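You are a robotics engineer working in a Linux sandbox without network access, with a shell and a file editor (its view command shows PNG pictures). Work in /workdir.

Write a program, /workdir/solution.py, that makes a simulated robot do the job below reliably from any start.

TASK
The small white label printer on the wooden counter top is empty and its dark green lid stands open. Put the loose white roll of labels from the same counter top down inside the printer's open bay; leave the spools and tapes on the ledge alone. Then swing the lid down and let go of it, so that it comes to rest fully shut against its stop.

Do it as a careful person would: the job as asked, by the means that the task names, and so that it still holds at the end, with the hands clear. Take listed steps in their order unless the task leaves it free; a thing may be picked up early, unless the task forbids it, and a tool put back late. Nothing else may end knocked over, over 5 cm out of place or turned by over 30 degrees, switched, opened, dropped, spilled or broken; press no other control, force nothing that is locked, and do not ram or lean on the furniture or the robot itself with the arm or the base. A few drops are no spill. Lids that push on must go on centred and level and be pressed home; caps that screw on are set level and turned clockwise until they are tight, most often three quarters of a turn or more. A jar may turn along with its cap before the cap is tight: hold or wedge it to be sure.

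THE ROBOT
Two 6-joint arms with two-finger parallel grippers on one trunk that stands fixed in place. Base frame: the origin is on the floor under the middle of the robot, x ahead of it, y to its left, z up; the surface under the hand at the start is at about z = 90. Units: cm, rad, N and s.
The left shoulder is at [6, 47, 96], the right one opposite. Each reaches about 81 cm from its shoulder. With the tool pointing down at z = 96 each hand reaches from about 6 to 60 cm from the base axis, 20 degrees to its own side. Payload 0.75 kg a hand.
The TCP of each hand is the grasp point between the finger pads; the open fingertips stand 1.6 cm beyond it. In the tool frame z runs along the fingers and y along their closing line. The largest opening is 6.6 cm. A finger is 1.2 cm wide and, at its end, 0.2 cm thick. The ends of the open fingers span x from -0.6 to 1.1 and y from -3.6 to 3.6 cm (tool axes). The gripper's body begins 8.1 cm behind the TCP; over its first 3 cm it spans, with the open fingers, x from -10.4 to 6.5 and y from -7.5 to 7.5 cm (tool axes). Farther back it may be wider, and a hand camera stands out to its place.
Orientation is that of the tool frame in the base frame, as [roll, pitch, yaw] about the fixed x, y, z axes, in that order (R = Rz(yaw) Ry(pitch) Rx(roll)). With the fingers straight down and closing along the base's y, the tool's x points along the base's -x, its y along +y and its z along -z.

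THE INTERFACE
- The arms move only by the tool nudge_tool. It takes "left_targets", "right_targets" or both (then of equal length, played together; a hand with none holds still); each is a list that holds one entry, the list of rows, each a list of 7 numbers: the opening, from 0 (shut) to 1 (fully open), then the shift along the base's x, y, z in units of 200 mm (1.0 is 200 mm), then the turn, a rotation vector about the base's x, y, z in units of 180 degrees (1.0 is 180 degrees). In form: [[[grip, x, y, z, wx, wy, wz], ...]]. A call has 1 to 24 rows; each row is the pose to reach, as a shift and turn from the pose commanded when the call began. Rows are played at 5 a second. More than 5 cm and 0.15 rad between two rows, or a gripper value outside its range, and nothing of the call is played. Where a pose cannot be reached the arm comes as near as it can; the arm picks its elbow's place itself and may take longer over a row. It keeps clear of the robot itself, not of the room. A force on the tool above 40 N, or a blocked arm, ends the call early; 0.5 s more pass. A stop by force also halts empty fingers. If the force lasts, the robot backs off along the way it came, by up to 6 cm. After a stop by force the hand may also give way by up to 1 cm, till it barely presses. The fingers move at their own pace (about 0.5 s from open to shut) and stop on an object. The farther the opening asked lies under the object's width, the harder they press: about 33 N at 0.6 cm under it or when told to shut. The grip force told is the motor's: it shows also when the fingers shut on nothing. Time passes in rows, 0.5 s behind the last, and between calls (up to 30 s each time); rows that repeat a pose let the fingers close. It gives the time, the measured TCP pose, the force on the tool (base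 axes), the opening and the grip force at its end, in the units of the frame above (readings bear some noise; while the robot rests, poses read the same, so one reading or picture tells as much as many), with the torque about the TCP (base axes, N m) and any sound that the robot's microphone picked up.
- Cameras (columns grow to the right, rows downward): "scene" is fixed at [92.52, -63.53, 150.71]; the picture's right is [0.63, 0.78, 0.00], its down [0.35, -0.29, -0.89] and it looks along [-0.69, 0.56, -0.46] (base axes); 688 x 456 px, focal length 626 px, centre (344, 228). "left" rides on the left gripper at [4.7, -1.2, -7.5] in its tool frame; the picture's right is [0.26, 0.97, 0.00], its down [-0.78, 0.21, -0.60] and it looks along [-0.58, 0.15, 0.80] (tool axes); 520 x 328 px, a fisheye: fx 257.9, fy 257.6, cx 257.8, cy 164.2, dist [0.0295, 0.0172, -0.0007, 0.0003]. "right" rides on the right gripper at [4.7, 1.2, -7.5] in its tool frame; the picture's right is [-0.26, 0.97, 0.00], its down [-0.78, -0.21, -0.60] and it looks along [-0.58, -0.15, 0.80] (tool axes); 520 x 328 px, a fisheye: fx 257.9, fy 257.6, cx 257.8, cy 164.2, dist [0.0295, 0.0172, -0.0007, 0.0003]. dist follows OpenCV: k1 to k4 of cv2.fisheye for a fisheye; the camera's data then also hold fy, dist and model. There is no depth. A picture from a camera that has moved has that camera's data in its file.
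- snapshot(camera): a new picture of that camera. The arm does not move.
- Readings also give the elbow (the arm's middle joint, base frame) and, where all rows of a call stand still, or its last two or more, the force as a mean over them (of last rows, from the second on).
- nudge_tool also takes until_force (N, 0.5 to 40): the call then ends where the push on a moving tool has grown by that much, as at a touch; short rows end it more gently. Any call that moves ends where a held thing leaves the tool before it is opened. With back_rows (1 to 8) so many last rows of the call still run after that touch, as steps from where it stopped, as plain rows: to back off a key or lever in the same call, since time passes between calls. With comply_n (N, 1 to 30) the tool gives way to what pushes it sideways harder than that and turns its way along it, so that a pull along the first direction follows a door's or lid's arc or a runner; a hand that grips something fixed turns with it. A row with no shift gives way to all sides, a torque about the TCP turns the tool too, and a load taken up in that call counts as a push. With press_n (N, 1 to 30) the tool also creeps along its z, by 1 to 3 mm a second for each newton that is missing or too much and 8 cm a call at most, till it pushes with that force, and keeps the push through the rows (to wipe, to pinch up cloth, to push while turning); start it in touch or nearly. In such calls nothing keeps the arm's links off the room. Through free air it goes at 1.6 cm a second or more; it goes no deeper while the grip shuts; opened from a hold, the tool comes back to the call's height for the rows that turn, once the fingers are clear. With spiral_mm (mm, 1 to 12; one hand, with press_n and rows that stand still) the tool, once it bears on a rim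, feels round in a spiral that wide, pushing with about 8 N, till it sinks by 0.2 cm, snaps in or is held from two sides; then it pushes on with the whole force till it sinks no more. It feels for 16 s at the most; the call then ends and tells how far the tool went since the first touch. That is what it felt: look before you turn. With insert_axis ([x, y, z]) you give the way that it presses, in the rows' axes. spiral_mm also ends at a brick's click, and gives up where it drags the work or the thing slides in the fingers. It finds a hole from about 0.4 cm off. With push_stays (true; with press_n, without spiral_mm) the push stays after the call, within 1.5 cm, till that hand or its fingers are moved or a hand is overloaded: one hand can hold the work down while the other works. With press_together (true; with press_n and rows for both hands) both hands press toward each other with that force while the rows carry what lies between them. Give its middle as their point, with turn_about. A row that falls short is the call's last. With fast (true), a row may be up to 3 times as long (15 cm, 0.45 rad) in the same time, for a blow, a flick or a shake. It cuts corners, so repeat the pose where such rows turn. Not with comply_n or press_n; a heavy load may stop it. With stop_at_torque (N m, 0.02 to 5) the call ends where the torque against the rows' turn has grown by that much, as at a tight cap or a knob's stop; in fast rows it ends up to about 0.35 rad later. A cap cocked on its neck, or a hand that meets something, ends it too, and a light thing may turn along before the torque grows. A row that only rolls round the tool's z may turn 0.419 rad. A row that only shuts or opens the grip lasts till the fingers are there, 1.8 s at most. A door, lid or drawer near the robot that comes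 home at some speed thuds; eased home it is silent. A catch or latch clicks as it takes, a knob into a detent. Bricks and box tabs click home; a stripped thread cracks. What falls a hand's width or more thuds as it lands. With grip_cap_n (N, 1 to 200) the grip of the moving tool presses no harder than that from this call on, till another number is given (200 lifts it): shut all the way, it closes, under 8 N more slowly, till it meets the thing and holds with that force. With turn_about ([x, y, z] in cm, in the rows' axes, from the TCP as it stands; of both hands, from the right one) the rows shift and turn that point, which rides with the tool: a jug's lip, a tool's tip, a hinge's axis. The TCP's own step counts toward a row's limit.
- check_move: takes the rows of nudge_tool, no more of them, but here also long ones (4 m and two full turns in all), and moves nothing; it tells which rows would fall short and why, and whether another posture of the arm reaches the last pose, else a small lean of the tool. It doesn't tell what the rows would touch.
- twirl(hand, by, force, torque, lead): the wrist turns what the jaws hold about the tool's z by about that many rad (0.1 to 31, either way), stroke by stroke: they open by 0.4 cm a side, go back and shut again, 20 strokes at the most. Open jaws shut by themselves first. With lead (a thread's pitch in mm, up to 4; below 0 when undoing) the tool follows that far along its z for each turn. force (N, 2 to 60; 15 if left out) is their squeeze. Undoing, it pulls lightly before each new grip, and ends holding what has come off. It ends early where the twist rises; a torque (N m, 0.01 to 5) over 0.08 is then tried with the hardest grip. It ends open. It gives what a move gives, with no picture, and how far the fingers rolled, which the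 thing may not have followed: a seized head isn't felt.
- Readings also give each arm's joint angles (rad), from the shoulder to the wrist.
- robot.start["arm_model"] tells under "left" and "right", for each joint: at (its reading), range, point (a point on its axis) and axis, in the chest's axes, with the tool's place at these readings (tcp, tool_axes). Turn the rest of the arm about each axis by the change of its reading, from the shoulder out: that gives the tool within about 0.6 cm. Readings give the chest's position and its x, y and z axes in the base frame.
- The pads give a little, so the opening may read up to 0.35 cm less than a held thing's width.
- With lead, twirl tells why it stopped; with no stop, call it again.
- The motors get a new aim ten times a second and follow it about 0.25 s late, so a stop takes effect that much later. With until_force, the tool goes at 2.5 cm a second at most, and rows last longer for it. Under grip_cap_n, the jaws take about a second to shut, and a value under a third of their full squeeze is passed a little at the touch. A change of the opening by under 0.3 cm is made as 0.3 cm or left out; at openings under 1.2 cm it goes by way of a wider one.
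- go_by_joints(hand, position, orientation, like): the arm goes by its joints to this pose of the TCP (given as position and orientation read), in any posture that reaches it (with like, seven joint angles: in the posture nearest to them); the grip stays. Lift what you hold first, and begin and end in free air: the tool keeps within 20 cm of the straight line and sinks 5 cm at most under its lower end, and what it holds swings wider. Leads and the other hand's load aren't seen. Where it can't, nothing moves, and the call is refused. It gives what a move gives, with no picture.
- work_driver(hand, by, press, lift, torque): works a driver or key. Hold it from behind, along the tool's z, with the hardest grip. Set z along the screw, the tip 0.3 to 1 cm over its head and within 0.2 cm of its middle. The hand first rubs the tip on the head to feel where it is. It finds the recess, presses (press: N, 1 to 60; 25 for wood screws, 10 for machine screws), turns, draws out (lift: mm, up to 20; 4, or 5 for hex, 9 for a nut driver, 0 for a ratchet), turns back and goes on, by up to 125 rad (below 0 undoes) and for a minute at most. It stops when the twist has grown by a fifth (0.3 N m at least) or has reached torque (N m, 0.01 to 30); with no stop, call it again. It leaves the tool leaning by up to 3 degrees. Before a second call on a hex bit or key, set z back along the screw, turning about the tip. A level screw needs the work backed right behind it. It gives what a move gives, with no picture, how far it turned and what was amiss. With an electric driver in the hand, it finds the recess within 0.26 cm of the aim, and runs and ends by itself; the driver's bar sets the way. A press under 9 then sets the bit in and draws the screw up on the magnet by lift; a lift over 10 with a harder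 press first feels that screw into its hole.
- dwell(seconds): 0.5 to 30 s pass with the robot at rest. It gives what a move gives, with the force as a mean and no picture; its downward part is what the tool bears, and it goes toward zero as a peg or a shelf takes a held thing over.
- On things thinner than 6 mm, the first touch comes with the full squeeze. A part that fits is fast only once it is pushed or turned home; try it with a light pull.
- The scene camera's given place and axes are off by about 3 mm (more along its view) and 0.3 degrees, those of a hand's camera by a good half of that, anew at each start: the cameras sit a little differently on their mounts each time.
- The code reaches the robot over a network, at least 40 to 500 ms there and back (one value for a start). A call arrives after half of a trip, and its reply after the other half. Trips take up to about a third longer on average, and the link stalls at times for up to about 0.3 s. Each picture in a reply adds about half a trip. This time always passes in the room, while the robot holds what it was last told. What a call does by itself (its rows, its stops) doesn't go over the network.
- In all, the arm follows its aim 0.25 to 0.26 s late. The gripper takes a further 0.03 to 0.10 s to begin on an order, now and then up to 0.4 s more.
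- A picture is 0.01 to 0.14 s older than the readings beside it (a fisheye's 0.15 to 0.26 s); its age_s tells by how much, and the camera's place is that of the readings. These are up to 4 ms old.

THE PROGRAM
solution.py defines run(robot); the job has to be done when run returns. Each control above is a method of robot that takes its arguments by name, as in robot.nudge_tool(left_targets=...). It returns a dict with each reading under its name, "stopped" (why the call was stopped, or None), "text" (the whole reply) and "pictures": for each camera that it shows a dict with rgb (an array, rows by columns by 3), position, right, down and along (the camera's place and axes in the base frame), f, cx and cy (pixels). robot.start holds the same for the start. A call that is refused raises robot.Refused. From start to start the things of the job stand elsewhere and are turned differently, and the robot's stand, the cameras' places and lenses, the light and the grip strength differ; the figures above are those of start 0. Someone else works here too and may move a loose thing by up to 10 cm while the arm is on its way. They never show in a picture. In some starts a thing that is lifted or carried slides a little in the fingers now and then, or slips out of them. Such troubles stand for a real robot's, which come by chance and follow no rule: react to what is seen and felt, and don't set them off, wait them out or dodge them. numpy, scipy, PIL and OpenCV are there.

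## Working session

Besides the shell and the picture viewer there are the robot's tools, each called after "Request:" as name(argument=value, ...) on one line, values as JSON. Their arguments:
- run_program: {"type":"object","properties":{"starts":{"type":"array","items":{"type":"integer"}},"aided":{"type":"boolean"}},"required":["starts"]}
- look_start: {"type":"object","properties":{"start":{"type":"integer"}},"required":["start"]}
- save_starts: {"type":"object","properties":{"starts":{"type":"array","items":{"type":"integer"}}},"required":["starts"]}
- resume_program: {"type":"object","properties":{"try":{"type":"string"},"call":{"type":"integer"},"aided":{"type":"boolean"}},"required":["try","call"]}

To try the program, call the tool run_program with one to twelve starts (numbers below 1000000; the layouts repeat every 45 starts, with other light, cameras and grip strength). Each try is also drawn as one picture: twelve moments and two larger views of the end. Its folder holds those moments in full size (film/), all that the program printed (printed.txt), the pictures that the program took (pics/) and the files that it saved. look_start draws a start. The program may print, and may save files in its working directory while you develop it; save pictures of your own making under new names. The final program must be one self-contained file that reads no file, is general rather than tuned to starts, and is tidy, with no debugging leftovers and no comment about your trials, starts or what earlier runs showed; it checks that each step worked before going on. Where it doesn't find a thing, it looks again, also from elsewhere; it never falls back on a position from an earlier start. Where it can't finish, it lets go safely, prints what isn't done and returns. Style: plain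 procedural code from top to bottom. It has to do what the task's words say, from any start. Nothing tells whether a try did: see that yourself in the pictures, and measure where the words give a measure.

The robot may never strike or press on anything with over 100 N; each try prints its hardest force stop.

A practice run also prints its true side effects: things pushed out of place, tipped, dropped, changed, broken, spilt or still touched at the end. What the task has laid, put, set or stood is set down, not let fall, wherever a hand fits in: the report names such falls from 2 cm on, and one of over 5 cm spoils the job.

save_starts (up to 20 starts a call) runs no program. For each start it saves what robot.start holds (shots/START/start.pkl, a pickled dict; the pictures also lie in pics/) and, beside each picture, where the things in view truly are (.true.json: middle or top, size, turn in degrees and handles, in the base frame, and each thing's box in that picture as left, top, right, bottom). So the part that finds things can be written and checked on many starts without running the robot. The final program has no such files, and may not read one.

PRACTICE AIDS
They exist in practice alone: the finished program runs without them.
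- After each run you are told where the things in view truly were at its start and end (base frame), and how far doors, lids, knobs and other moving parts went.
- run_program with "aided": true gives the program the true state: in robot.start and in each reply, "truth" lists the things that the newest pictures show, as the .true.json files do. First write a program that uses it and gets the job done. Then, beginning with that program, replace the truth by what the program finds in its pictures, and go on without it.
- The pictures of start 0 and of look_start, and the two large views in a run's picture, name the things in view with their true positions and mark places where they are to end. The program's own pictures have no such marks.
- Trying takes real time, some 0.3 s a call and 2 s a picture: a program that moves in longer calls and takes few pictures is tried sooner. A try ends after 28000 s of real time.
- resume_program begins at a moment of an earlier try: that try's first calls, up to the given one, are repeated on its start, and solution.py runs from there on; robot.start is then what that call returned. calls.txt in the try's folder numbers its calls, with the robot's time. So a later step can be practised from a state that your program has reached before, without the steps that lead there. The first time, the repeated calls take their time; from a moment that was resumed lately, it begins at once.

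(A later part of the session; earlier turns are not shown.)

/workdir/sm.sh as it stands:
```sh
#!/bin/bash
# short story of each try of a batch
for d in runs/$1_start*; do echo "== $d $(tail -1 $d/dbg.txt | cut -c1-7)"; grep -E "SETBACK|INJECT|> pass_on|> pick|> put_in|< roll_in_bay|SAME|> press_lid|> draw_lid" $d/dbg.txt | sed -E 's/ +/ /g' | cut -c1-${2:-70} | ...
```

Request:
run_program(starts=[16,17,18,19,20,21,22,23,24], aided=true)

```text
start 16: the program ran to its end; ended at 182 s after 138 calls; force stops 0; side effects: none; picture: runs/012_start16/film.png
truly, at the start (base frame, cm): label roll middle [38.6, 19.6, 92.7], turned 32.0 degrees; label roll bay top [48.2, 2.0, 91.3], turned -90.0 degrees; label printer lid middle [55.0, 2.0, 105.4], turned to 97.9 degrees (shut 0.0, open 100.0); expired card middle [36.0, -44.0, 90.0], turned -78.0 degrees; impulse sealer power switch middle [45.5, -57.0, 92.5], slid to -0.0 (shut 0.0, open 1.4); sealer arm middle [61.3, -59.0, 105.3], turned to -0.0 degrees (shut 0.0, open 24.0); card sleeve middle [42.8, -74.0, 90.1], turned -87.0 degrees; impulse sealer middle [62.0, -59.0, 95.5], turned -90.0 degrees; tape lever middle [72.0, -38.3, 107.0], turned to -0.0 degrees (shut 0.0, open 65.0); scale tare button middle [55.0, 19.2, 93.1], slid to -0.0 (shut 0.0, open 0.2)
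truly, at the end (base frame, cm): label roll bay top [48.2, 2.0, 91.3], turned -90.0 degrees; label printer lid middle [48.2, 2.0, 99.0], turned to -0.0 degrees (shut 0.0, open 100.0); expired card middle [36.0, -44.0, 90.0], turned -78.0 degrees; impulse sealer power switch middle [45.5, -57.0, 92.5], slid to -0.0 (shut 0.0, open 1.4); sealer arm middle [61.3, -59.0, 105.3], turned to -0.0 degrees (shut 0.0, open 24.0); scale on button middle [55.0, 32.8, 93.1], slid to -0.0 (shut 0.0, open 0.2); card sleeve middle [42.8, -74.0, 90.1], turned -87.0 degrees; impulse sealer middle [62.0, -59.0, 95.5], turned -90.0 degrees; tape lever middle [72.0, -38.3, 107.0], turned to -0.0 degrees (shut 0.0, open 65.0); scale tare button middle [55.0, 19.2, 93.1], slid to -0.0 (shut 0.0, open 0.2)
truly, parts that move: label printer lid turns from 0 (shut) to 100 (open) degrees: 97.9 at the start, -0 to 97.9 on the way, -0 at the end; impulse sealer power switch slides from 0 (shut) to 14 (open) mm: -0 at the start, -0 to -0 on the way, -0 at the end; sealer arm turns from 0 (shut) to 24 (open) degrees: -0 at the start, -0 to -0 on the way, -0 at the end; tape lever turns from 0 (shut) to 65 (open) degrees: -0 at the start, -0 to -0 on the way, -0 at the end; scale tare button slides from 0 (shut) to 2 (open) mm: -0 at the start, -0 to -0 on the way, -0 at the end; label button slides from 0 (shut) to 2 (open) mm: -0 at the start, -0 to -0 on the way, -0 at the end; top card drawer slides from 0 (shut) to 390 (open) mm: 0 at the start, 0 to 0 on the way, 0 at the end; scale pan slides from 0 (shut) to 13 (open) mm: 0.1 at the start, 0.1 to 0.1 on the way, 0.1 at the end
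Trying again: the roll is not where it was
Trying again: stopped in row 4 (left hand): the held thing left the tool; the commanded pose is now the measured one
Done: the roll is in the bay and the lid is shut.

start 17: the program ran to its end; ended at 326 s after 184 calls; force stops 1, the hardest at 40 N; side effects: none; picture: runs/012_start17/film.png
truly, at the start (base frame, cm): label roll middle [36.1, 16.4, 92.7], turned 83.0 degrees; label printer lid middle [60.0, -3.0, 105.4], turned to 97.9 degrees (shut 0.0, open 100.0); expired card middle [41.0, -49.0, 90.0], turned -78.0 degrees; impulse sealer power switch middle [50.5, -62.0, 92.5], slid to -0.0 (shut 0.0, open 1.4); sealer arm middle [66.3, -64.0, 105.3], turned to -0.0 degrees (shut 0.0, open 24.0); length of twine middle [36.8, -13.9, 90.2]; card sleeve middle [47.8, -79.0, 90.1], turned -87.0 degrees
truly, at the end (base frame, cm): label roll middle [53.2, -3.3, 94.1], turned 36.0 degrees; label printer lid middle [53.2, -3.0, 99.0], turned to -0.0 degrees (shut 0.0, open 100.0); expired card middle [41.0, -49.0, 90.0], turned -78.0 degrees; impulse sealer power switch middle [50.5, -62.0, 92.5], slid to -0.0 (shut 0.0, open 1.4); sealer arm middle [66.3, -64.0, 105.3], turned to -0.0 degrees (shut 0.0, open 24.0); scale on button middle [60.0, 27.8, 93.1], slid to -0.0 (shut 0.0, open 0.2); length of twine middle [36.7, -13.9, 90.2]
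truly, parts that move: label printer lid turns from 0 (shut) to 100 (open) degrees: 97.9 at the start, -0 to 98 on the way, -0 at the end; impulse sealer power switch slides from 0 (shut) to 14 (open) mm: -0 at the start, -0 to -0 on the way, -0 at the end; sealer arm turns from 0 (shut) to 24 (open) degrees: -0 at the start, -0 to -0 on the way, -0 at the end; label button slides from 0 (shut) to 2 (open) mm: -0 at the start, -0 to -0 on the way, -0 at the end; scale tare button slides from 0 (shut) to 2 (open) mm: -0 at the start, -0 to -0 on the way, -0 at the end; top card drawer slides from 0 (shut) to 390 (open) mm: 0 at the start, 0 to 0 on the way, 0 at the end; scale pan slides from 0 (shut) to 13 (open) mm: 0.1 at the start, 0.1 to 0.1 on the way, 0.1 at the end; second card drawer slides from 0 (shut) to 390 (open) mm: 0 at the start, 0 to 0 on the way, 0 at the end
Trying again: the roll hung by the fingertips
Done: the roll is in the bay and the lid is shut.

start 18: the program ran to its end; ended at 218 s after 157 calls; force stops 0; side effects: none; picture: runs/012_start18/film.png
truly, at the start (base frame, cm): label roll middle [43.3, 24.4, 92.7], turned 155.0 degrees; label printer lid middle [60.0, -3.0, 105.4], turned to 97.9 degrees (shut 0.0, open 100.0); expired card middle [41.0, -49.0, 90.0], turned -78.0 degrees; impulse sealer power switch middle [50.5, -62.0, 92.5], slid to -0.0 (shut 0.0, open 1.4); sealer arm middle [66.3, -64.0, 105.3], turned to -0.0 degrees (shut 0.0, open 24.0); length of twine middle [36.8, -13.9, 90.2]; card sleeve middle [47.8, -79.0, 90.1], turned -87.0 degrees
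truly, at the end (base frame, cm): label roll middle [53.3, -3.1, 94.1], turned 113.0 degrees; label printer lid middle [53.2, -3.0, 99.0], turned to -0.0 degrees (shut 0.0, open 100.0); expired card middle [41.0, -49.0, 90.0], turned -78.0 degrees; impulse sealer power switch middle [50.5, -62.0, 92.5], slid to -0.0 (shut 0.0, open 1.4); sealer arm middle [66.3, -64.0, 105.3], turned to -0.0 degrees (shut 0.0, open 24.0); scale on button middle [60.0, 27.8, 93.1], slid to -0.0 (shut 0.0, open 0.2); length of twine middle [36.8, -13.9, 90.2]; card sleeve middle [47.8, -79.0, 90.1], turned -87.0 degrees
truly, parts that move: label printer lid turns from 0 (shut) to 100 (open) degrees: 97.9 at the start, -0 to 98 on the way, -0 at the end; impulse sealer power switch slides from 0 (shut) to 14 (open) mm: -0 at the start, -0 to -0 on the way, -0 at the end; sealer arm turns from 0 (shut) to 24 (open) degrees: -0 at the start, -0 to -0 on the way, -0 at the end; label button slides from 0 (shut) to 2 (open) mm: -0 at the start, -0 to -0 on the way, -0 at the end; scale tare button slides from 0 (shut) to 2 (open) mm: -0 at the start, -0 to -0 on the way, -0 at the end; top card drawer slides from 0 (shut) to 390 (open) mm: 0 at the start, 0 to 0 on the way, 0 at the end; scale pan slides from 0 (shut) to 13 (open) mm: 0.1 at the start, 0.1 to 0.1 on the way, 0.1 at the end; second card drawer slides from 0 (shut) to 390 (open) mm: 0 at the start, 0 to 0 on the way, 0 at the end
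Trying again: the roll is not where it was
Done: the roll is in the bay and the lid is shut.

start 19: the program ran to its end; ended at 128 s after 90 calls; force stops 0; side effects: none; picture: runs/012_start19/film.png
truly, at the start (base frame, cm): label roll middle [42.7, 28.6, 92.7], turned -140.0 degrees; label roll bay top [48.2, 2.0, 91.3], turned -90.0 degrees; label printer lid middle [55.0, 2.0, 105.4], turned to 97.9 degrees (shut 0.0, open 100.0); expired card middle [36.0, -44.0, 90.0], turned -78.0 degrees; impulse sealer power switch middle [45.5, -57.0, 92.5], slid to -0.0 (shut 0.0, open 1.4); sealer arm middle [61.3, -59.0, 105.3], turned to -0.0 degrees (shut 0.0, open 24.0); scale on button middle [55.0, 32.8, 93.1], slid to -0.0 (shut 0.0, open 0.2); card sleeve middle [42.8, -74.0, 90.1], turned -87.0 degrees; impulse sealer middle [62.0, -59.0, 95.5], turned -90.0 degrees; tape lever middle [72.0, -38.3, 107.0], turned to -0.0 degrees (shut 0.0, open 65.0); scale tare button middle [55.0, 19.2, 93.1], slid to -0.0 (shut 0.0, open 0.2)
truly, at the end (base frame, cm): label roll bay top [48.2, 2.0, 91.3], turned -90.0 degrees; label printer lid middle [48.2, 2.0, 99.0], turned to -0.0 degrees (shut 0.0, open 100.0); expired card middle [36.0, -44.0, 90.0], turned -78.0 degrees; impulse sealer power switch middle [45.5, -57.0, 92.5], slid to -0.0 (shut 0.0, open 1.4); sealer arm middle [61.3, -59.0, 105.3], turned to -0.0 degrees (shut 0.0, open 24.0); scale on button middle [55.0, 32.8, 93.1], slid to -0.0 (shut 0.0, open 0.2); card sleeve middle [42.8, -74.0, 90.1], turned -87.0 degrees; impulse sealer middle [62.0, -59.0, 95.5], turned -90.0 degrees; tape lever middle [72.0, -38.3, 107.0], turned to -0.0 degrees (shut 0.0, open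 65.0); scale tare button middle [55.0, 19.2, 93.1], slid to -0.0 (shut 0.0, open 0.2)
truly, parts that move: label printer lid turns from 0 (shut) to 100 (open) degrees: 97.9 at the start, -0 to 98.9 on the way, -0 at the end; impulse sealer power switch slides from 0 (shut) to 14 (open) mm: -0 at the start, -0 to -0 on the way, -0 at the end; sealer arm turns from 0 (shut) to 24 (open) degrees: -0 at the start, -0 to -0 on the way, -0 at the end; scale on button slides from 0 (shut) to 2 (open) mm: -0 at the start, -0 to -0 on the way, -0 at the end; tape lever turns from 0 (shut) to 65 (open) degrees: -0 at the start, -0 to -0 on the way, -0 at the end; scale tare button slides from 0 (shut) to 2 (open) mm: -0 at the start, -0 to -0 on the way, -0 at the end; label button slides from 0 (shut) to 2 (open) mm: -0 at the start, -0 to -0 on the way, -0 at the end; top card drawer slides from 0 (shut) to 390 (open) mm: 0 at the start, 0 to 0 on the way, 0 at the end
Done: the roll is in the bay and the lid is shut.

start 20: the program ran to its end; ended at 184 s after 129 calls; force stops 0; side effects: none; picture: runs/012_start20/film.png
truly, at the start (base frame, cm): label roll middle [43.1, 25.8, 92.7], turned -79.0 degrees; label printer lid middle [60.0, 2.0, 105.4], turned to 97.9 degrees (shut 0.0, open 100.0); expired card middle [41.0, -44.0, 90.0], turned -78.0 degrees; impulse sealer power switch middle [50.5, -57.0, 92.5], slid to -0.0 (shut 0.0, open 1.4); sealer arm middle [66.3, -59.0, 105.3], turned to -0.0 degrees (shut 0.0, open 24.0); scale on button middle [60.0, 32.8, 93.1], slid to -0.0 (shut 0.0, open 0.2); card sleeve middle [47.8, -74.0, 90.1], turned -87.0 degrees
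truly, at the end (base frame, cm): label printer lid middle [53.2, 2.0, 99.0], turned to -0.0 degrees (shut 0.0, open 100.0); expired card middle [41.0, -44.0, 90.0], turned -78.0 degrees; impulse sealer power switch middle [50.5, -57.0, 92.5], slid to -0.0 (shut 0.0, open 1.4); sealer arm middle [66.3, -59.0, 105.3], turned to -0.0 degrees (shut 0.0, open 24.0); scale on button middle [60.0, 32.8, 93.1], slid to -0.0 (shut 0.0, open 0.2); card sleeve middle [47.8, -74.0, 90.1], turned -87.0 degrees
truly, parts that move: label printer lid turns from 0 (shut) to 100 (open) degrees: 97.9 at the start, -0 to 97.9 on the way, -0 at the end; impulse sealer power switch slides from 0 (shut) to 14 (open) mm: -0 at the start, -0 to -0 on the way, -0 at the end; sealer arm turns from 0 (shut) to 24 (open) degrees: -0 at the start, -0 to -0 on the way, -0 at the end; scale on button slides from 0 (shut) to 2 (open) mm: -0 at the start, -0 to -0 on the way, -0 at the end; label button slides from 0 (shut) to 2 (open) mm: -0 at the start, -0 to -0 on the way, -0 at the end; scale tare button slides from 0 (shut) to 2 (open) mm: -0 at the start, -0 to -0 on the way, -0 at the end; top card drawer slides from 0 (shut) to 390 (open) mm: 0 at the start, 0 to 0 on the way, 0 at the end; scale pan slides from 0 (shut) to 13 (open) mm: 0.1 at the start, 0.1 to 0.1 on the way, 0.1 at the end
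Trying again: stopped in row 9 (left hand): the held thing left the tool; the commanded pose is now the measured one
Done: the roll is in the bay and the lid is shut.

start 21: the program ran to its end; ended at 176 s after 115 calls; force stops 0; side effects: none; picture: runs/012_start21/film.png
truly, at the start (base frame, cm): label roll middle [37.7, 28.4, 92.7], turned 94.0 degrees; label roll bay top [48.2, 2.0, 91.3], turned -90.0 degrees; label printer lid middle [55.0, 2.0, 105.4], turned to 97.9 degrees (shut 0.0, open 100.0); expired card middle [36.0, -44.0, 90.0], turned -78.0 degrees; impulse sealer power switch middle [45.5, -57.0, 92.5], slid to -0.0 (shut 0.0, open 1.4); sealer arm middle [61.3, -59.0, 105.3], turned to -0.0 degrees (shut 0.0, open 24.0); scale on button middle [55.0, 32.8, 93.1], slid to -0.0 (shut 0.0, open 0.2); card sleeve middle [42.8, -74.0, 90.1], turned -87.0 degrees; impulse sealer middle [62.0, -59.0, 95.5], turned -90.0 degrees; tape lever middle [72.0, -38.3, 107.0], turned to -0.0 degrees (shut 0.0, open 65.0); scale tare button middle [55.0, 19.2, 93.1], slid to -0.0 (shut 0.0, open 0.2)
truly, at the end (base frame, cm): label roll bay top [48.2, 2.0, 91.3], turned -90.0 degrees; label printer lid middle [48.2, 2.0, 99.0], turned to -0.0 degrees (shut 0.0, open 100.0); expired card middle [36.0, -44.0, 90.0], turned -78.0 degrees; impulse sealer power switch middle [45.5, -57.0, 92.5], slid to -0.0 (shut 0.0, open 1.4); sealer arm middle [61.3, -59.0, 105.3], turned to -0.0 degrees (shut 0.0, open 24.0); scale on button middle [55.0, 32.8, 93.1], slid to -0.0 (shut 0.0, open 0.2); card sleeve middle [42.8, -74.0, 90.1], turned -87.0 degrees; impulse sealer middle [62.0, -59.0, 95.5], turned -90.0 degrees; tape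 lever middle [72.0, -38.3, 107.0], turned to -0.0 degrees (shut 0.0, open 65.0); scale tare button middle [55.0, 19.2, 93.1], slid to -0.0 (shut 0.0, open 0.2)
truly, parts that move: label printer lid turns from 0 (shut) to 100 (open) degrees: 97.9 at the start, -0 to 97.9 on the way, -0 at the end; impulse sealer power switch slides from 0 (shut) to 14 (open) mm: -0 at the start, -0 to -0 on the way, -0 at the end; sealer arm turns from 0 (shut) to 24 (open) degrees: -0 at the start, -0 to -0 on the way, -0 at the end; scale on button slides from 0 (shut) to 2 (open) mm: -0 at the start, -0 to -0 on the way, -0 at the end; tape lever turns from 0 (shut) to 65 (open) degrees: -0 at the start, -0 to -0 on the way, -0 at the end; scale tare button slides from 0 (shut) to 2 (open) mm: -0 at the start, -0 to -0 on the way, -0 at the end; label button slides from 0 (shut) to 2 (open) mm: -0 at the start, -0 to -0 on the way, -0 at the end; top card drawer slides from 0 (shut) to 390 (open) mm: 0 at the start, 0 to 0 on the way, 0 at the end
Trying again: the roll is not where it was
Done: the roll is in the bay and the lid is shut.

start 22: the program ran to its end; ended at 163 s after 114 calls; force stops 0; side effects: none; picture: runs/012_start22/film.png
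truly, at the start (base frame, cm): label roll middle [31.1, 14.6, 92.7], turned -93.0 degrees; label printer lid middle [55.0, -3.0, 105.4], turned to 97.9 degrees (shut 0.0, open 100.0); expired card middle [36.0, -49.0, 90.0], turned -78.0 degrees; impulse sealer power switch middle [45.5, -62.0, 92.5], slid to -0.0 (shut 0.0, open 1.4); sealer arm middle [61.3, -64.0, 105.3], turned to -0.0 degrees (shut 0.0, open 24.0); scale on button middle [55.0, 27.8, 93.1], slid to -0.0 (shut 0.0, open 0.2); length of twine middle [31.8, -13.9, 90.2]; impulse sealer middle [62.0, -64.0, 95.5], turned -90.0 degrees; card sleeve middle [42.8, -79.0, 90.1], turned -87.0 degrees; tape lever middle [72.0, -43.3, 107.0], turned to -0.0 degrees (shut 0.0, open 65.0); label button middle [39.8, -7.1, 98.1], slid to -0.0 (shut 0.0, open 0.2)
truly, at the end (base frame, cm): label roll middle [47.8, -2.3, 94.1], turned -68.0 degrees; label printer lid middle [48.2, -3.0, 99.0], turned to -0.0 degrees (shut 0.0, open 100.0); expired card middle [36.0, -49.0, 90.0], turned -78.0 degrees; impulse sealer power switch middle [45.5, -62.0, 92.5], slid to -0.0 (shut 0.0, open 1.4); sealer arm middle [61.3, -64.0, 105.3], turned to -0.0 degrees (shut 0.0, open 24.0); scale on button middle [55.0, 27.8, 93.1], slid to -0.0 (shut 0.0, open 0.2); length of twine middle [31.8, -13.9, 90.2]; tape lever middle [72.0, -43.3, 107.0], turned to -0.0 degrees (shut 0.0, open 65.0); impulse sealer middle [62.0, -64.0, 95.5], turned -90.0 degrees; card sleeve middle [42.8, -79.0, 90.1], turned -87.0 degrees
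truly, parts that move: label printer lid turns from 0 (shut) to 100 (open) degrees: 97.9 at the start, -0 to 97.9 on the way, -0 at the end; impulse sealer power switch slides from 0 (shut) to 14 (open) mm: -0 at the start, -0 to -0 on the way, -0 at the end; sealer arm turns from 0 (shut) to 24 (open) degrees: -0 at the start, -0 to -0 on the way, -0 at the end; scale on button slides from 0 (shut) to 2 (open) mm: -0 at the start, -0 to -0 on the way, -0 at the end; tape lever turns from 0 (shut) to 65 (open) degrees: -0 at the start, -0 to -0 on the way, -0 at the end; label button slides from 0 (shut) to 2 (open) mm: -0 at the start, -0 to -0 on the way, -0 at the end; scale tare button slides from 0 (shut) to 2 (open) mm: -0 at the start, -0 to -0 on the way, -0 at the end; top card drawer slides from 0 (shut) to 390 (open) mm: 0 at the start, 0 to 0 on the way, 0 at the end
Trying again: the roll is not where it was
Done: the roll is in the bay and the lid is shut.

start 23: the program ran to its end; ended at 125 s after 89 calls; force stops 0; side effects: none; picture: runs/012_start23/film.png
truly, at the start (base frame, cm): label roll middle [40.6, 22.8, 92.7], turned -159.0 degrees; label printer lid middle [55.0, 7.0, 105.4], turned to 97.9 degrees (shut 0.0, open 100.0); expired card middle [36.0, -39.0, 90.0], turned -78.0 degrees; impulse sealer power switch middle [45.5, -52.0, 92.5], slid to -0.0 (shut 0.0, open 1.4); sealer arm middle [61.3, -54.0, 105.3], turned to -0.0 degrees (shut 0.0, open 24.0); scale on button middle [55.0, 37.8, 93.1], slid to -0.0 (shut 0.0, open 0.2); card sleeve middle [42.8, -69.0, 90.1], turned -87.0 degrees; impulse sealer middle [62.0, -54.0, 95.5], turned -90.0 degrees; scale tare button middle [55.0, 24.2, 93.1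], slid to -0.0 (shut 0.0, open 0.2)
truly, at the end (base frame, cm): label printer lid middle [48.2, 7.0, 99.0], turned to -0.0 degrees (shut 0.0, open 100.0); expired card middle [36.0, -39.0, 90.0], turned -78.0 degrees; impulse sealer power switch middle [45.5, -52.0, 92.5], slid to -0.0 (shut 0.0, open 1.4); sealer arm middle [61.3, -54.0, 105.3], turned to -0.0 degrees (shut 0.0, open 24.0); card sleeve middle [42.8, -69.0, 90.1], turned -87.0 degrees; scale on button middle [55.0, 37.8, 93.1], slid to -0.0 (shut 0.0, open 0.2); impulse sealer middle [62.0, -54.0, 95.5], turned -90.0 degrees; scale tare button middle [55.0, 24.2, 93.1], slid to -0.0 (shut 0.0, open 0.2)
truly, parts that move: label printer lid turns from 0 (shut) to 100 (open) degrees: 97.9 at the start, -0 to 97.9 on the way, -0 at the end; impulse sealer power switch slides from 0 (shut) to 14 (open) mm: -0 at the start, -0 to -0 on the way, -0 at the end; sealer arm turns from 0 (shut) to 24 (open) degrees: -0 at the start, -0 to -0 on the way, -0 at the end; scale on button slides from 0 (shut) to 2 (open) mm: -0 at the start, -0 to -0 on the way, -0 at the end; scale tare button slides from 0 (shut) to 2 (open) mm: -0 at the start, -0 to -0 on the way, -0 at the end; label button slides from 0 (shut) to 2 (open) mm: -0 at the start, -0 to -0 on the way, -0 at the end; top card drawer slides from 0 (shut) to 390 (open) mm: 0 at the start, 0 to 0 on the way, 0 at the end; scale pan slides from 0 (shut) to 13 (open) mm: 0.1 at the start, 0.1 to 0.1 on the way, 0.1 at the end
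Done: the roll is in the bay and the lid is shut.

start 24: the program ran to its end; ended at 158 s after 104 calls; force stops 0; side effects: none; picture: runs/012_start24/film.png
truly, at the start (base frame, cm): label roll middle [39.1, 19.1, 92.7], turned 174.0 degrees; label printer lid middle [55.0, 2.0, 105.4], turned to 97.9 degrees (shut 0.0, open 100.0); expired card middle [36.0, -44.0, 90.0], turned -78.0 degrees; impulse sealer power switch middle [45.5, -57.0, 92.5], slid to -0.0 (shut 0.0, open 1.4); sealer arm middle [61.3, -59.0, 105.3], turned to -0.0 degrees (shut 0.0, open 24.0); scale on button middle [55.0, 32.8, 93.1], slid to -0.0 (shut 0.0, open 0.2); card sleeve middle [42.8, -74.0, 90.1], turned -87.0 degrees; impulse sealer middle [62.0, -59.0, 95.5], turned -90.0 degrees; tape lever middle [72.0, -38.3, 107.0], turned to -0.0 degrees (shut 0.0, open 65.0); scale tare button middle [55.0, 19.2, 93.1], slid to -0.0 (shut 0.0, open 0.2)
truly, at the end (base frame, cm): label printer lid middle [48.2, 2.0, 99.0], turned to -0.0 degrees (shut 0.0, open 100.0); expired card middle [36.0, -44.0, 90.0], turned -78.0 degrees; impulse sealer power switch middle [45.5, -57.0, 92.5], slid to -0.0 (shut 0.0, open 1.4); sealer arm middle [61.3, -59.0, 105.3], turned to -0.0 degrees (shut 0.0, open 24.0); scale on button middle [55.0, 32.8, 93.1], slid to -0.0 (shut 0.0, open 0.2); card sleeve middle [42.8, -74.0, 90.1], turned -87.0 degrees; impulse sealer middle [62.0, -59.0, 95.5], turned -90.0 degrees; tape lever middle [72.0, -38.3, 107.0], turned to -0.0 degrees (shut 0.0, open 65.0); scale tare button middle [55.0, 19.2, 93.1], slid to -0.0 (shut 0.0, open 0.2)
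truly, parts that move: label printer lid turns from 0 (shut) to 100 (open) degrees: 97.9 at the start, -0 to 97.9 on the way, -0 at the end; impulse sealer power switch slides from 0 (shut) to 14 (open) mm: -0 at the start, -0 to -0 on the way, -0 at the end; sealer arm turns from 0 (shut) to 24 (open) degrees: -0 at the start, -0 to -0 on the way, -0 at the end; scale on button slides from 0 (shut) to 2 (open) mm: -0 at the start, -0 to -0 on the way, -0 at the end; tape lever turns from 0 (shut) to 65 (open) degrees: -0 at the start, -0 to -0 on the way, -0 at the end; scale tare button slides from 0 (shut) to 2 (open) mm: -0 at the start, -0 to -0 on the way, -0 at the end; label button slides from 0 (shut) to 2 (open) mm: -0 at the start, -0 to -0 on the way, -0 at the end; top card drawer slides from 0 (shut) to 390 (open) mm: 0 at the start, 0 to 0 on the way, 0 at the end
Trying again: the roll is not where it was
Done: the roll is in the bay and the lid is shut.
```

```bash
cd /workdir && ./sm.sh 012 50; for r in 16 20; do echo == $r; grep -B6 -A8 "!!.*held thing" runs/012_start$r/dbg.txt | cut -c1-150; done; grep -B12 -A3 "fingertips" runs/012_start17/dbg.txt | cut -c1-170; grep -h "held \[" runs/012_start*/dbg.txt | awk '{print}' | grep SAME | cut -c1-170
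```

```text
== runs/012_start16  181.8 
 7.2 > pick left ([38.86 19.63 92.73], [0.02 0.03 | 15.4 SETBACK the roll is not where it was| 23.4 > pick left ([47.25 17.52 92.8 ], [0.01 0.03| 47.5 > put_in_bay left| 49.7 SETBACK stopped in row 4 (left hand): the he| 61.5 > pick left ([46.55 15.6 92.76], [0.01 0.03 | 91.4 > put_in_bay left| 129.3 < roll_in_bay ([48.28 2.55 94.22], [-0.01 0| 133.2 > draw_lid_down left| 153.1 > press_lid left|
== runs/012_start17  325.3 
 9.6 > pick left ([36.14 16.64 92.71], [0.03 0.02 | 42.0 > pass_on left| 75.8 > pick right ([38.88 7.64 92.75], [0. 0. 1.]| 148.1 SETBACK the roll hung by the fingertips| 156.6 > pick right ([38.36 7.37 92.74], [0.02 0.0| 208.8 > put_in_bay right| 250.7 < roll_in_bay ([53.07 -3.06 94.28], [-0. 0.| 256.2 > draw_lid_down right| 282.6 > press_lid right|
== runs/012_start18  217.9 
 7.8 > pick left ([43.62 24.55 92.76], [0.02 0.01 | 16.4 SETBACK the roll is not where it was| 24.6 > pick left ([39.45 21.36 92.73], [0.02 0.01| 55.2 > pass_on left| 87.3 > pick right ([39.5 7.82 92.75], [0. 0. 1.])| 121.1 > put_in_bay right| 155.5 < roll_in_bay ([53.85 -2.57 94.29], [-0. -0| 159.5 > draw_lid_down right| 181.5 > press_lid right|
== runs/012_start19  127.3 
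 7.2 > pick left ([42.87 28.36 92.71], [0.02 0.03 | 30.0 > put_in_bay left| 66.2 < roll_in_bay ([48.65 2.21 94.31], [0. 0.01 | 70.2 > draw_lid_down left| 89.9 > press_lid left|
== runs/012_start20  183.8 
 8.0 > pick left ([43.52 26.05 92.81], [0. 0.02 1.| 33.8 > put_in_bay left| 37.2 SETBACK stopped in row 9 (left hand): the he| 48.7 > pick left ([45.25 15.75 92.75], [0.01 0.02| 83.1 > put_in_bay left| 121.3 < roll_in_bay ([53.27 2.67 94.29], [-0.01 0| 125.7 > draw_lid_down left| 147.6 > press_lid left|
== runs/012_start21  175.8 
 7.8 > pick left ([37.84 28.33 92.77], [ 0.03 -0.0| 17.4 SETBACK the roll is not where it was| 34.4 > pick left ([43.19 27.04 92.89], [-0.01 -0.| 61.2 > put_in_bay left| 103.3 < roll_in_bay ([48.46 2.41 94.22], [-0.01 0| 107.8 > draw_lid_down left| 130.2 > press_lid left|
== runs/012_start22  163.0 
 7.4 > pick left ([31.68 14.49 92.75], [ 0.03 -0.0| 15.7 SETBACK the roll is not where it was| 35.1 > pick left ([38.08 13.74 93.55], [-0.03 0.0| 59.4 > put_in_bay left| 94.8 < roll_in_bay ([48.26 -2.46 94.26], [ 0. -0.| 105.4 > draw_lid_down right| 124.2 > press_lid right|
== runs/012_start23  124.8 
 7.0 > pick left ([41.49 22.27 92.68], [0. 0. 1.])| 30.3 > put_in_bay left| 64.8 < roll_in_bay ([48.33 6.3 94.21], [0. 0. 1.]| 68.7 > draw_lid_down left| 88.3 > press_lid left|
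== runs/012_start24  157.7 
 8.2 > pick left ([39.23 18.85 92.74], [ 0. -0.03 | 17.3 SETBACK the roll is not where it was| 25.7 > pick left ([32.8 16.96 92.78], [ 0.01 -0.0| 52.1 > put_in_bay left| 94.1 < roll_in_bay ([48.37 2.23 94.31], [-0. 0.01| 98.5 > draw_lid_down left| 118.3 > press_lid left|
== 16
  43.1   held [0.25 1.94 0.08] [-0.27 -0.02 -0.96]  centre [-1.78 14.9   2.82] tilt 3 true-est [ 0.18  0.2  -0.02] w 2.39
  45.0   gl l [-3.12 13.41  6.48] miss [-0.23  0.18 -1.24] lean 16 d 49.4 F 15 w 2.39 
  46.4   gl l [-2.83 13.15  7.29] miss [ 0.06 -0.08 -0.43] lean 17 d 49.9 F 11 w 2.39 
  47.5   look 11 left T roll [46.9, 17.0, 94.5] 1 33.0 lid 97.9 [54.4, 2.0, 99.3]
  47.5   held [0.26 1.93 0.09] [-0.27 -0.02 -0.96]  centre [-1.75 14.83  4.42] tilt 2 true-est [0.25 0.17 0.08] w 2.39
  47.5  > put_in_bay left
  49.7   !! stopped in row 4 (left hand): the held thing left the tool; the commanded pose is now the measured one [] [7.3, -5.2, 4.7]
  49.7   gl l [-2.77 12.6  10.75] miss [ 0.02 -0.03 -6.55] lean 17 d 51.8 F 10 w 0.0 STOPPED
  49.7   SETBACK stopped in row 4 (left hand): the held thing left the tool; the commanded pose is now the measured one
  51.5  gl l [-2.76 12.61 18.38] miss [0.01 0.01 0.38] lean 17 d 55.6 F 24 w 0.0 
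  51.5  > inspect_printer left
  53.0   gl l [-7.86  5.17 18.86] miss [ 0.02 -0.01 -0.14] lean 20 d 57.0 F 26 w 0.0 
  57.0   look 12 left T roll [46.3, 15.6, 92.7] 0 15.0 lid 97.9 [54.4, 2.0, 99.3]
  57.0   register [ 0.51 -2.94 -0.63] [-0.18 -0.5  -0.07] lid 97.8 share 0.81
  57.0  > roll_in_bay {}
== 20
  27.7   held [0.4  2.36 0.12] [-0.29 -0.02 -0.96]  centre [-9.94 24.17  2.87] tilt 2 true-est [-0.36 -0.37 -0.07] w 2.53
  29.8   gl l [-11.16  22.07   6.54] miss [-0.26  0.14 -1.31] lean 16 d 41.8 F 13 w 2.53 
  31.3   gl l [-10.98  21.91   6.9 ] miss [-0.08 -0.02 -0.95] lean 16 d 42.1 F 11 w 2.53 
  33.8   look 7 left T roll [43.2, 25.7, 94.8] 1 -79.0 lid 97.9 [59.4, 2.0, 99.3]
  33.8   held [0.41 2.34 0.09] [-0.29 -0.01 -0.96]  centre [-9.92 24.05  4.91] tilt 2 true-est [-0.28 -0.35 -0.11] w 2.53
  33.8  > put_in_bay left
  37.2   !! stopped in row 9 (left hand): the held thing left the tool; the commanded pose is now the measured one [] [3.8, -1.5, 3.1]
  37.2   gl l [-8.34 12.91 10.75] miss [ 0.18  0.2  -6.58] lean 19 d 49.7 F 5 w 0.0 STOPPED
  37.2   SETBACK stopped in row 9 (left hand): the held thing left the tool; the commanded pose is now the measured one
  39.1  gl l [-8.4  12.89 17.83] miss [-0.06 -0.03 -0.17] lean 19 d 53.4 F 21 w 0.0 
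  39.1  > inspect_printer left
  40.8   gl l [-7.83  5.3  19.4 ] miss [0.05 0.11 0.4 ] lean 23 d 57.9 F 33 w 0.0 
  43.6   look 8 left T roll [44.9, 15.6, 92.7] 0 -74.0 lid 97.9 [59.4, 2.0, 99.3]
  43.6   register [ 1.63  0.07 -0.55] [ 0.46  0.37 -0.22] lid 97.8 share 0.77
  43.6  > roll_in_bay {}
 118.5   look 13 right T roll [38.9, 7.7, 92.8] 0 65.0 lid 97.9 [59.4, -3.0, 99.3]
 118.5   held [ 0.79 -2.24  1.07] [-0.44  0.01 -0.9 ]  centre [-14.35  10.67   2.74] tilt 1 true-est [-0.15  0.03  0.06] w 2.48
 121.3   gl r [-16.31  11.91   6.86] miss [-0.12 -0.12 -1.94] lean 26 d 58.0 F 10 w 2.48 
 123.2   gl r [-16.17  12.17   7.72] miss [ 0.02  0.14 -1.08] lean 28 d 57.9 F 38 w 2.48 
 126.5   look 14 right T roll [38.9, 7.9, 94.6] 2 65.0 lid 97.9 [59.4, -3.0, 99.3]
 126.5   held [ 0.76 -2.23  1.06] [-0.43  0.01 -0.9 ]  centre [-14.33  10.85   4.59] tilt 3 true-est [-0.17  0.05  0.01] w 2.48
 126.5   > set_down right 1.03 [38.82  7.81 89.93]
 137.1    gl r [-16.06  12.02   7.14] miss [0.07 0.03 0.57] lean 27 d 58.0 F 28 w 2.48 
 138.7    > let_go right
 143.6     gl r [-16.55  11.24   6.47] miss [ 0.1   0.06 -3.16] lean 24 d 57.9 F 22 w 3.38 
 146.1     gl r [-16.63  11.17   9.05] miss [ 0.02 -0.01 -0.58] lean 25 d 58.1 F 10 w 3.38 
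 148.1     gl r [-17.42   9.69  14.9 ] miss [0.22 0.32 0.22] lean 28 d 58.2 F 8 w 3.38 
 148.1   SETBACK the roll hung by the fingertips
 149.9  gl r [-17.39   9.72  18.39] miss [0.03 0.03 0.39] lean 33 d 58.1 F 28 w 3.38 
 149.9  > find_roll
 149.9   look 15 scene T roll [38.3, 7.1, 92.7] 0 67.0 lid 97.9 [59.4, -3.0, 99.3]
```

```bash
cd /workdir && sed -n '/> pass_on/,/> shut_lid/p' runs/012_start17/dbg.txt | cut -c1-150 | sed 's/lid 97.9.*//'
```

```text
  42.0  > pass_on left
  45.8   gl l [-15.86   9.28   9.16] miss [0.09 0.08 1.2 ] lean 18 d 51.3 F 24 w 2.47 
  47.1   gl l [-15.94   9.33   7.93] miss [ 0.01  0.13 -0.03] lean 16 d 51.4 F 24 w 2.47 
  48.6   look 8 left T roll [39.1, 7.4, 95.2] 2 73.0 
  48.6   held [0.02 2.09 0.24] [-0.28 -0.   -0.96]  centre [-14.29  10.59   4.97] tilt 0 true-est [-0.01 -0.19  0.23] w 2.47
  48.6   > set_down left -0.87 [38.88  7.64 90.  ]
  51.1    gl l [-15.88   8.99   7.35] miss [ 0.06 -0.22  0.6 ] lean 17 d 51.3 F 8 w 2.47 
  54.7    gl l [-15.99   9.12   5.92] miss [-0.05 -0.09  0.37] lean 16 d 50.7 F 15 w 2.47 
  54.7    > let_go left
  58.8     gl l [-16.3    9.82   6.15] miss [-0.1   0.19 -2.44] lean 14 d 51.0 F 10 w 3.37 
  60.9     gl l [-16.18   9.51   8.49] miss [ 0.03 -0.12 -0.1 ] lean 16 d 51.5 F 10 w 3.37 
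  62.8     gl l [-16.53  10.05  14.5 ] miss [ 0.28 -0.25  0.1 ] lean 16 d 53.7 F 10 w 3.37 
  62.8  < pass_on ([38.88  7.64 92.75], [0. 0. 1.])
  62.8  > inspect_printer right
  64.6   gl l [-16.67  10.21  19.33] miss [-0.14  0.16  1.33] lean 17 d 55.7 F 21 w 3.37 
  68.5   gl l [-22.31  49.81  26.23] miss [ 0.48 -0.16  0.42] lean 0 d 46.9 F 9 w 3.37 
  72.7   gl r [-7.88 -5.27 18.58] miss [-0.   -0.09 -0.42] lean 21 d 57.8 F 31 w 6.6 
  75.8   look 9 right T roll [38.8, 7.4, 93.0] 4 71.0 
  75.8   register [-0.76 -0.8   1.38] [0.21 0.22 0.12] lid 98.1 share 0.83
  75.8  > pick right ([38.88  7.64 92.75], [0. 0. 1.])
  79.3   gl r [-19.67   6.22  14.69] miss [ 0.17  0.17 -1.42] lean 25 d 55.3 F 14 w 6.6 
  80.7   gl r [-19.81   6.22  15.36] miss [ 0.03  0.17 -0.75] lean 26 d 55.2 F 21 w 6.6 
  82.2   look 10 right T roll [38.8, 7.4, 93.0] 4 71.0 
  82.2   seek_roll ([38.79  7.44 92.98], [0.   0.05 1.  ])
  85.5   gl r [-17.61  10.12  12.98] miss [-0.42 -0.36  2.21] lean 28 d 57.5 F 6 w 4.2 
  87.0   gl r [-17.24  10.45  10.44] miss [-0.06 -0.03 -0.33] lean 25 d 57.9 F 23 w 4.2 
  88.5   look 11 right T roll [38.8, 7.4, 93.0] 4 71.0 
  88.5   seek_roll ([38.73  7.47 93.  ], [0.   0.06 1.  ])
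  91.0   gl r [-16.78  11.21   8.82] miss [0.05 0.01 0.3 ] lean 26 d 57.9 F 5 w 4.2 
  94.0   look 12 right T roll [38.8, 7.4, 93.0] 4 71.0 
  94.0   seek_roll ([38.72  7.49 92.97], [0.   0.06 1.  ])
  97.1   gl r [-16.4   11.68   7.03] miss [ 0.09 -0.1   0.43] lean 26 d 57.8 F 7 w 4.2 
 113.5   !! stopped in row 4 (right hand): the force on the tool passed its limit at 40 N (the readings are from after the [] [3.1, 5.2, 3.5]
 113.5   gl r [-16.26  12.09   6.79] miss [0.13 0.15 0.75] lean 26 d 57.9 F 7 w 4.2 STOPPED
 118.5   look 13 right T roll [38.9, 7.7, 92.8] 0 65.0 
 118.5   held [ 0.79 -2.24  1.07] [-0.44  0.01 -0.9 ]  centre [-14.35  10.67   2.74] tilt 1 true-est [-0.15  0.03  0.06] w 2.48
 121.3   gl r [-16.31  11.91   6.86] miss [-0.12 -0.12 -1.94] lean 26 d 58.0 F 10 w 2.48 
 123.2   gl r [-16.17  12.17   7.72] miss [ 0.02  0.14 -1.08] lean 28 d 57.9 F 38 w 2.48 
 126.5   look 14 right T roll [38.9, 7.9, 94.6] 2 65.0 
 126.5   held [ 0.76 -2.23  1.06] [-0.43  0.01 -0.9 ]  centre [-14.33  10.85   4.59] tilt 3 true-est [-0.17  0.05  0.01] w 2.48
 126.5   > set_down right 1.03 [38.82  7.81 89.93]
 137.1    gl r [-16.06  12.02   7.14] miss [0.07 0.03 0.57] lean 27 d 58.0 F 28 w 2.48 
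 138.7    > let_go right
 143.6     gl r [-16.55  11.24   6.47] miss [ 0.1   0.06 -3.16] lean 24 d 57.9 F 22 w 3.38 
 146.1     gl r [-16.63  11.17   9.05] miss [ 0.02 -0.01 -0.58] lean 25 d 58.1 F 10 w 3.38 
 148.1     gl r [-17.42   9.69  14.9 ] miss [0.22 0.32 0.22] lean 28 d 58.2 F 8 w 3.38 
 148.1   SETBACK the roll hung by the fingertips
 149.9  gl r [-17.39   9.72  18.39] miss [0.03 0.03 0.39] lean 33 d 58.1 F 28 w 3.38 
 149.9  > find_roll
 149.9   look 15 scene T roll [38.3, 7.1, 92.7] 0 67.0 
 149.9   seek_roll ([38.36  7.37 92.74], [0.02 0.03 1.  ])
 149.9  < find_roll ([38.36  7.37 92.74], [0.02 0.03 1.  ])
 149.9  > inspect_printer right
 153.3   gl r [-8.07 -5.21 19.96] miss [-0.19 -0.03  0.96] lean 23 d 57.9 F 18 w 3.38 
 156.6   look 16 right T roll [38.3, 7.1, 92.7] 0 67.0 
 156.6   register [-0.8  -0.88  1.27] [0.19 0.28 0.07] lid 98.1 share 0.86
 156.6  > pick right ([38.36  7.37 92.74], [0.02 0.03 1.  ])
 159.9   gl r [-20.14   5.9   16.2 ] miss [ 0.06 -0.1   0.04] lean 26 d 55.3 F 21 w 6.58 
 161.4   look 17 right T roll [38.3, 7.1, 92.7] 0 67.0 
 161.4   seek_roll ([38.31  7.25 92.71], [-0.02 -0.01  1.  ])
 165.0   gl r [-17.9    9.83  11.78] miss [-0.26 -0.4   1.24] lean 25 d 57.6 F 12 w 4.18 
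 166.3   gl r [-17.75  10.32  10.29] miss [-0.11  0.09 -0.25] lean 24 d 57.9 F 31 w 4.18 
 167.8   look 18 right T roll [38.3, 7.1, 92.7] 0 67.0 
 167.8   seek_roll ([38.31  7.26 92.72], [-0.01  0.    1.  ])
 170.3   gl r [-17.17  10.93   8.72] miss [0.09 0.04 0.46] lean 24 d 57.9 F 9 w 4.18 
 175.9   look 19 right T roll [38.3, 7.1, 92.7] 0 67.0 
 175.9   seek_roll ([38.28  7.27 92.74], [-0.02  0.01  1.  ])
 179.2   gl r [-17.    11.47   6.84] miss [-0.01  0.04  0.47] lean 24 d 57.8 F 9 w 4.18 
 198.1   look 20 right T roll [38.0, 6.9, 92.8] 1 65.0 
 198.1   held [ 0.61 -2.08  0.2 ] [-0.38  0.02 -0.92]  centre [-15.24   9.9    2.75] tilt 1 true-est [-0.16 -0.    0.05] w 2.72
 200.8   gl r [-16.96  11.14   6.18] miss [-0.15 -0.25 -1.76] lean 23 d 57.9 F 3 w 2.58 
 202.5   gl r [-16.94  11.14   6.21] miss [-0.13 -0.25 -1.73] lean 23 d 57.9 F 4 w 2.58 
 204.3   gl r [-16.56  11.3    6.54] miss [ 0.25 -0.09 -1.4 ] lean 24 d 57.9 F 21 w 2.55 
 206.1   gl r [-16.62  11.35   7.45] miss [ 0.19 -0.04 -0.49] lean 25 d 58.0 F 12 w 2.53 
 208.8   look 21 right T roll [38.4, 7.2, 94.9] 8 67.0 
 208.8   held [ 0.57 -2.16  0.22] [-0.29 -0.   -0.96]  centre [-14.88  10.27   4.89] tilt 9 true-est [-0.12 -0.07  0.01] w 2.53
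 208.8  > put_in_bay right
 212.9   gl r [-16.85  11.46  18.51] miss [ 0.18  0.57 -0.01] lean 37 d 58.4 F 11 w 2.53 
 217.0   gl r [-2.14  1.   20.37] miss [-0.26 -0.16  1.38] lean 44 d 57.9 F 6 w 2.53 
 218.3   gl r [-1.93  1.05 20.3 ] miss [-0.06 -0.11  1.31] lean 44 d 57.9 F 15 w 2.53 
 219.8   gl r [-1.96  1.04 19.29] miss [-0.09 -0.12  0.3 ] lean 42 d 57.8 F 27 w 2.53 
 221.2   look 22 right T roll [53.0, -3.3, 106.0] 26 29.0 
 221.2   held [ 0.63 -2.18  0.27] [-0.28  0.01 -0.96]  centre [-0.46 -0.13 15.89] tilt 27 true-est [ 0.06 -0.17  0.11] w 2.53
 224.1   gl r [-1.83  1.21 16.77] miss [-0.08 -0.06 -0.13] lean 39 d 57.8 F 32 w 2.53 
 226.3   gl r [-1.61  1.35 14.29] miss [ 0.01 -0.03  0.4 ] lean 37 d 57.8 F 3 w 2.53 
 228.9   gl r [-1.24  1.49 11.06] miss [-0.1   0.02 -0.14] lean 34 d 57.8 F 17 w 2.53 
 230.4   look 23 right T roll [53.4, -3.1, 97.7] 18 30.0 
 230.4   held [ 0.61 -2.18  0.24] [-0.27  0.01 -0.96]  centre [-0.04 -0.02  7.6 ] tilt 19 true-est [ 0.04 -0.08  0.1 ] w 2.53
 230.4   > set_down right 0.39 [53.47 -2.73 91.3 ]
 233.3    gl r [-0.94  1.39  9.18] miss [-0.06 -0.14 -0.21] lean 33 d 57.8 F 33 w 2.53 
 235.1    > let_go right
 239.8     gl r [-1.42  1.    8.68] miss [ 0.42  0.24 -2.48] lean 30 d 57.9 F 19 w 3.43 
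 242.0     gl r [-1.82  0.69 10.88] miss [ 0.02 -0.08 -0.28] lean 31 d 57.9 F 10 w 3.43 
 244.1     gl r [-3.8  -0.53 16.49] miss [0.15 0.3  0.21] lean 31 d 58.2 F 9 w 3.43 
 244.1  > inspect_printer right
 245.6   gl r [-3.78 -0.48 18.54] miss [0.02 0.06 0.54] lean 35 d 58.1 F 36 w 3.43 
 247.4   gl r [-7.88 -4.93 19.62] miss [-0.    0.26  0.62] lean 22 d 58.0 F 32 w 3.43 
 250.7   look 24 right T roll [53.2, -3.3, 94.1] 1 36.0 
 250.7   register [-0.75 -0.86  1.41] [0.2  0.24 0.06] lid 98.1 share 0.82
 250.7  > roll_in_bay {}
 250.7   seek_roll ([53.07 -3.06 94.28], [-0.  0.  1.])
 250.7  < roll_in_bay ([53.07 -3.06 94.28], [-0.  0.  1.])
 250.7  > shut_lid
```

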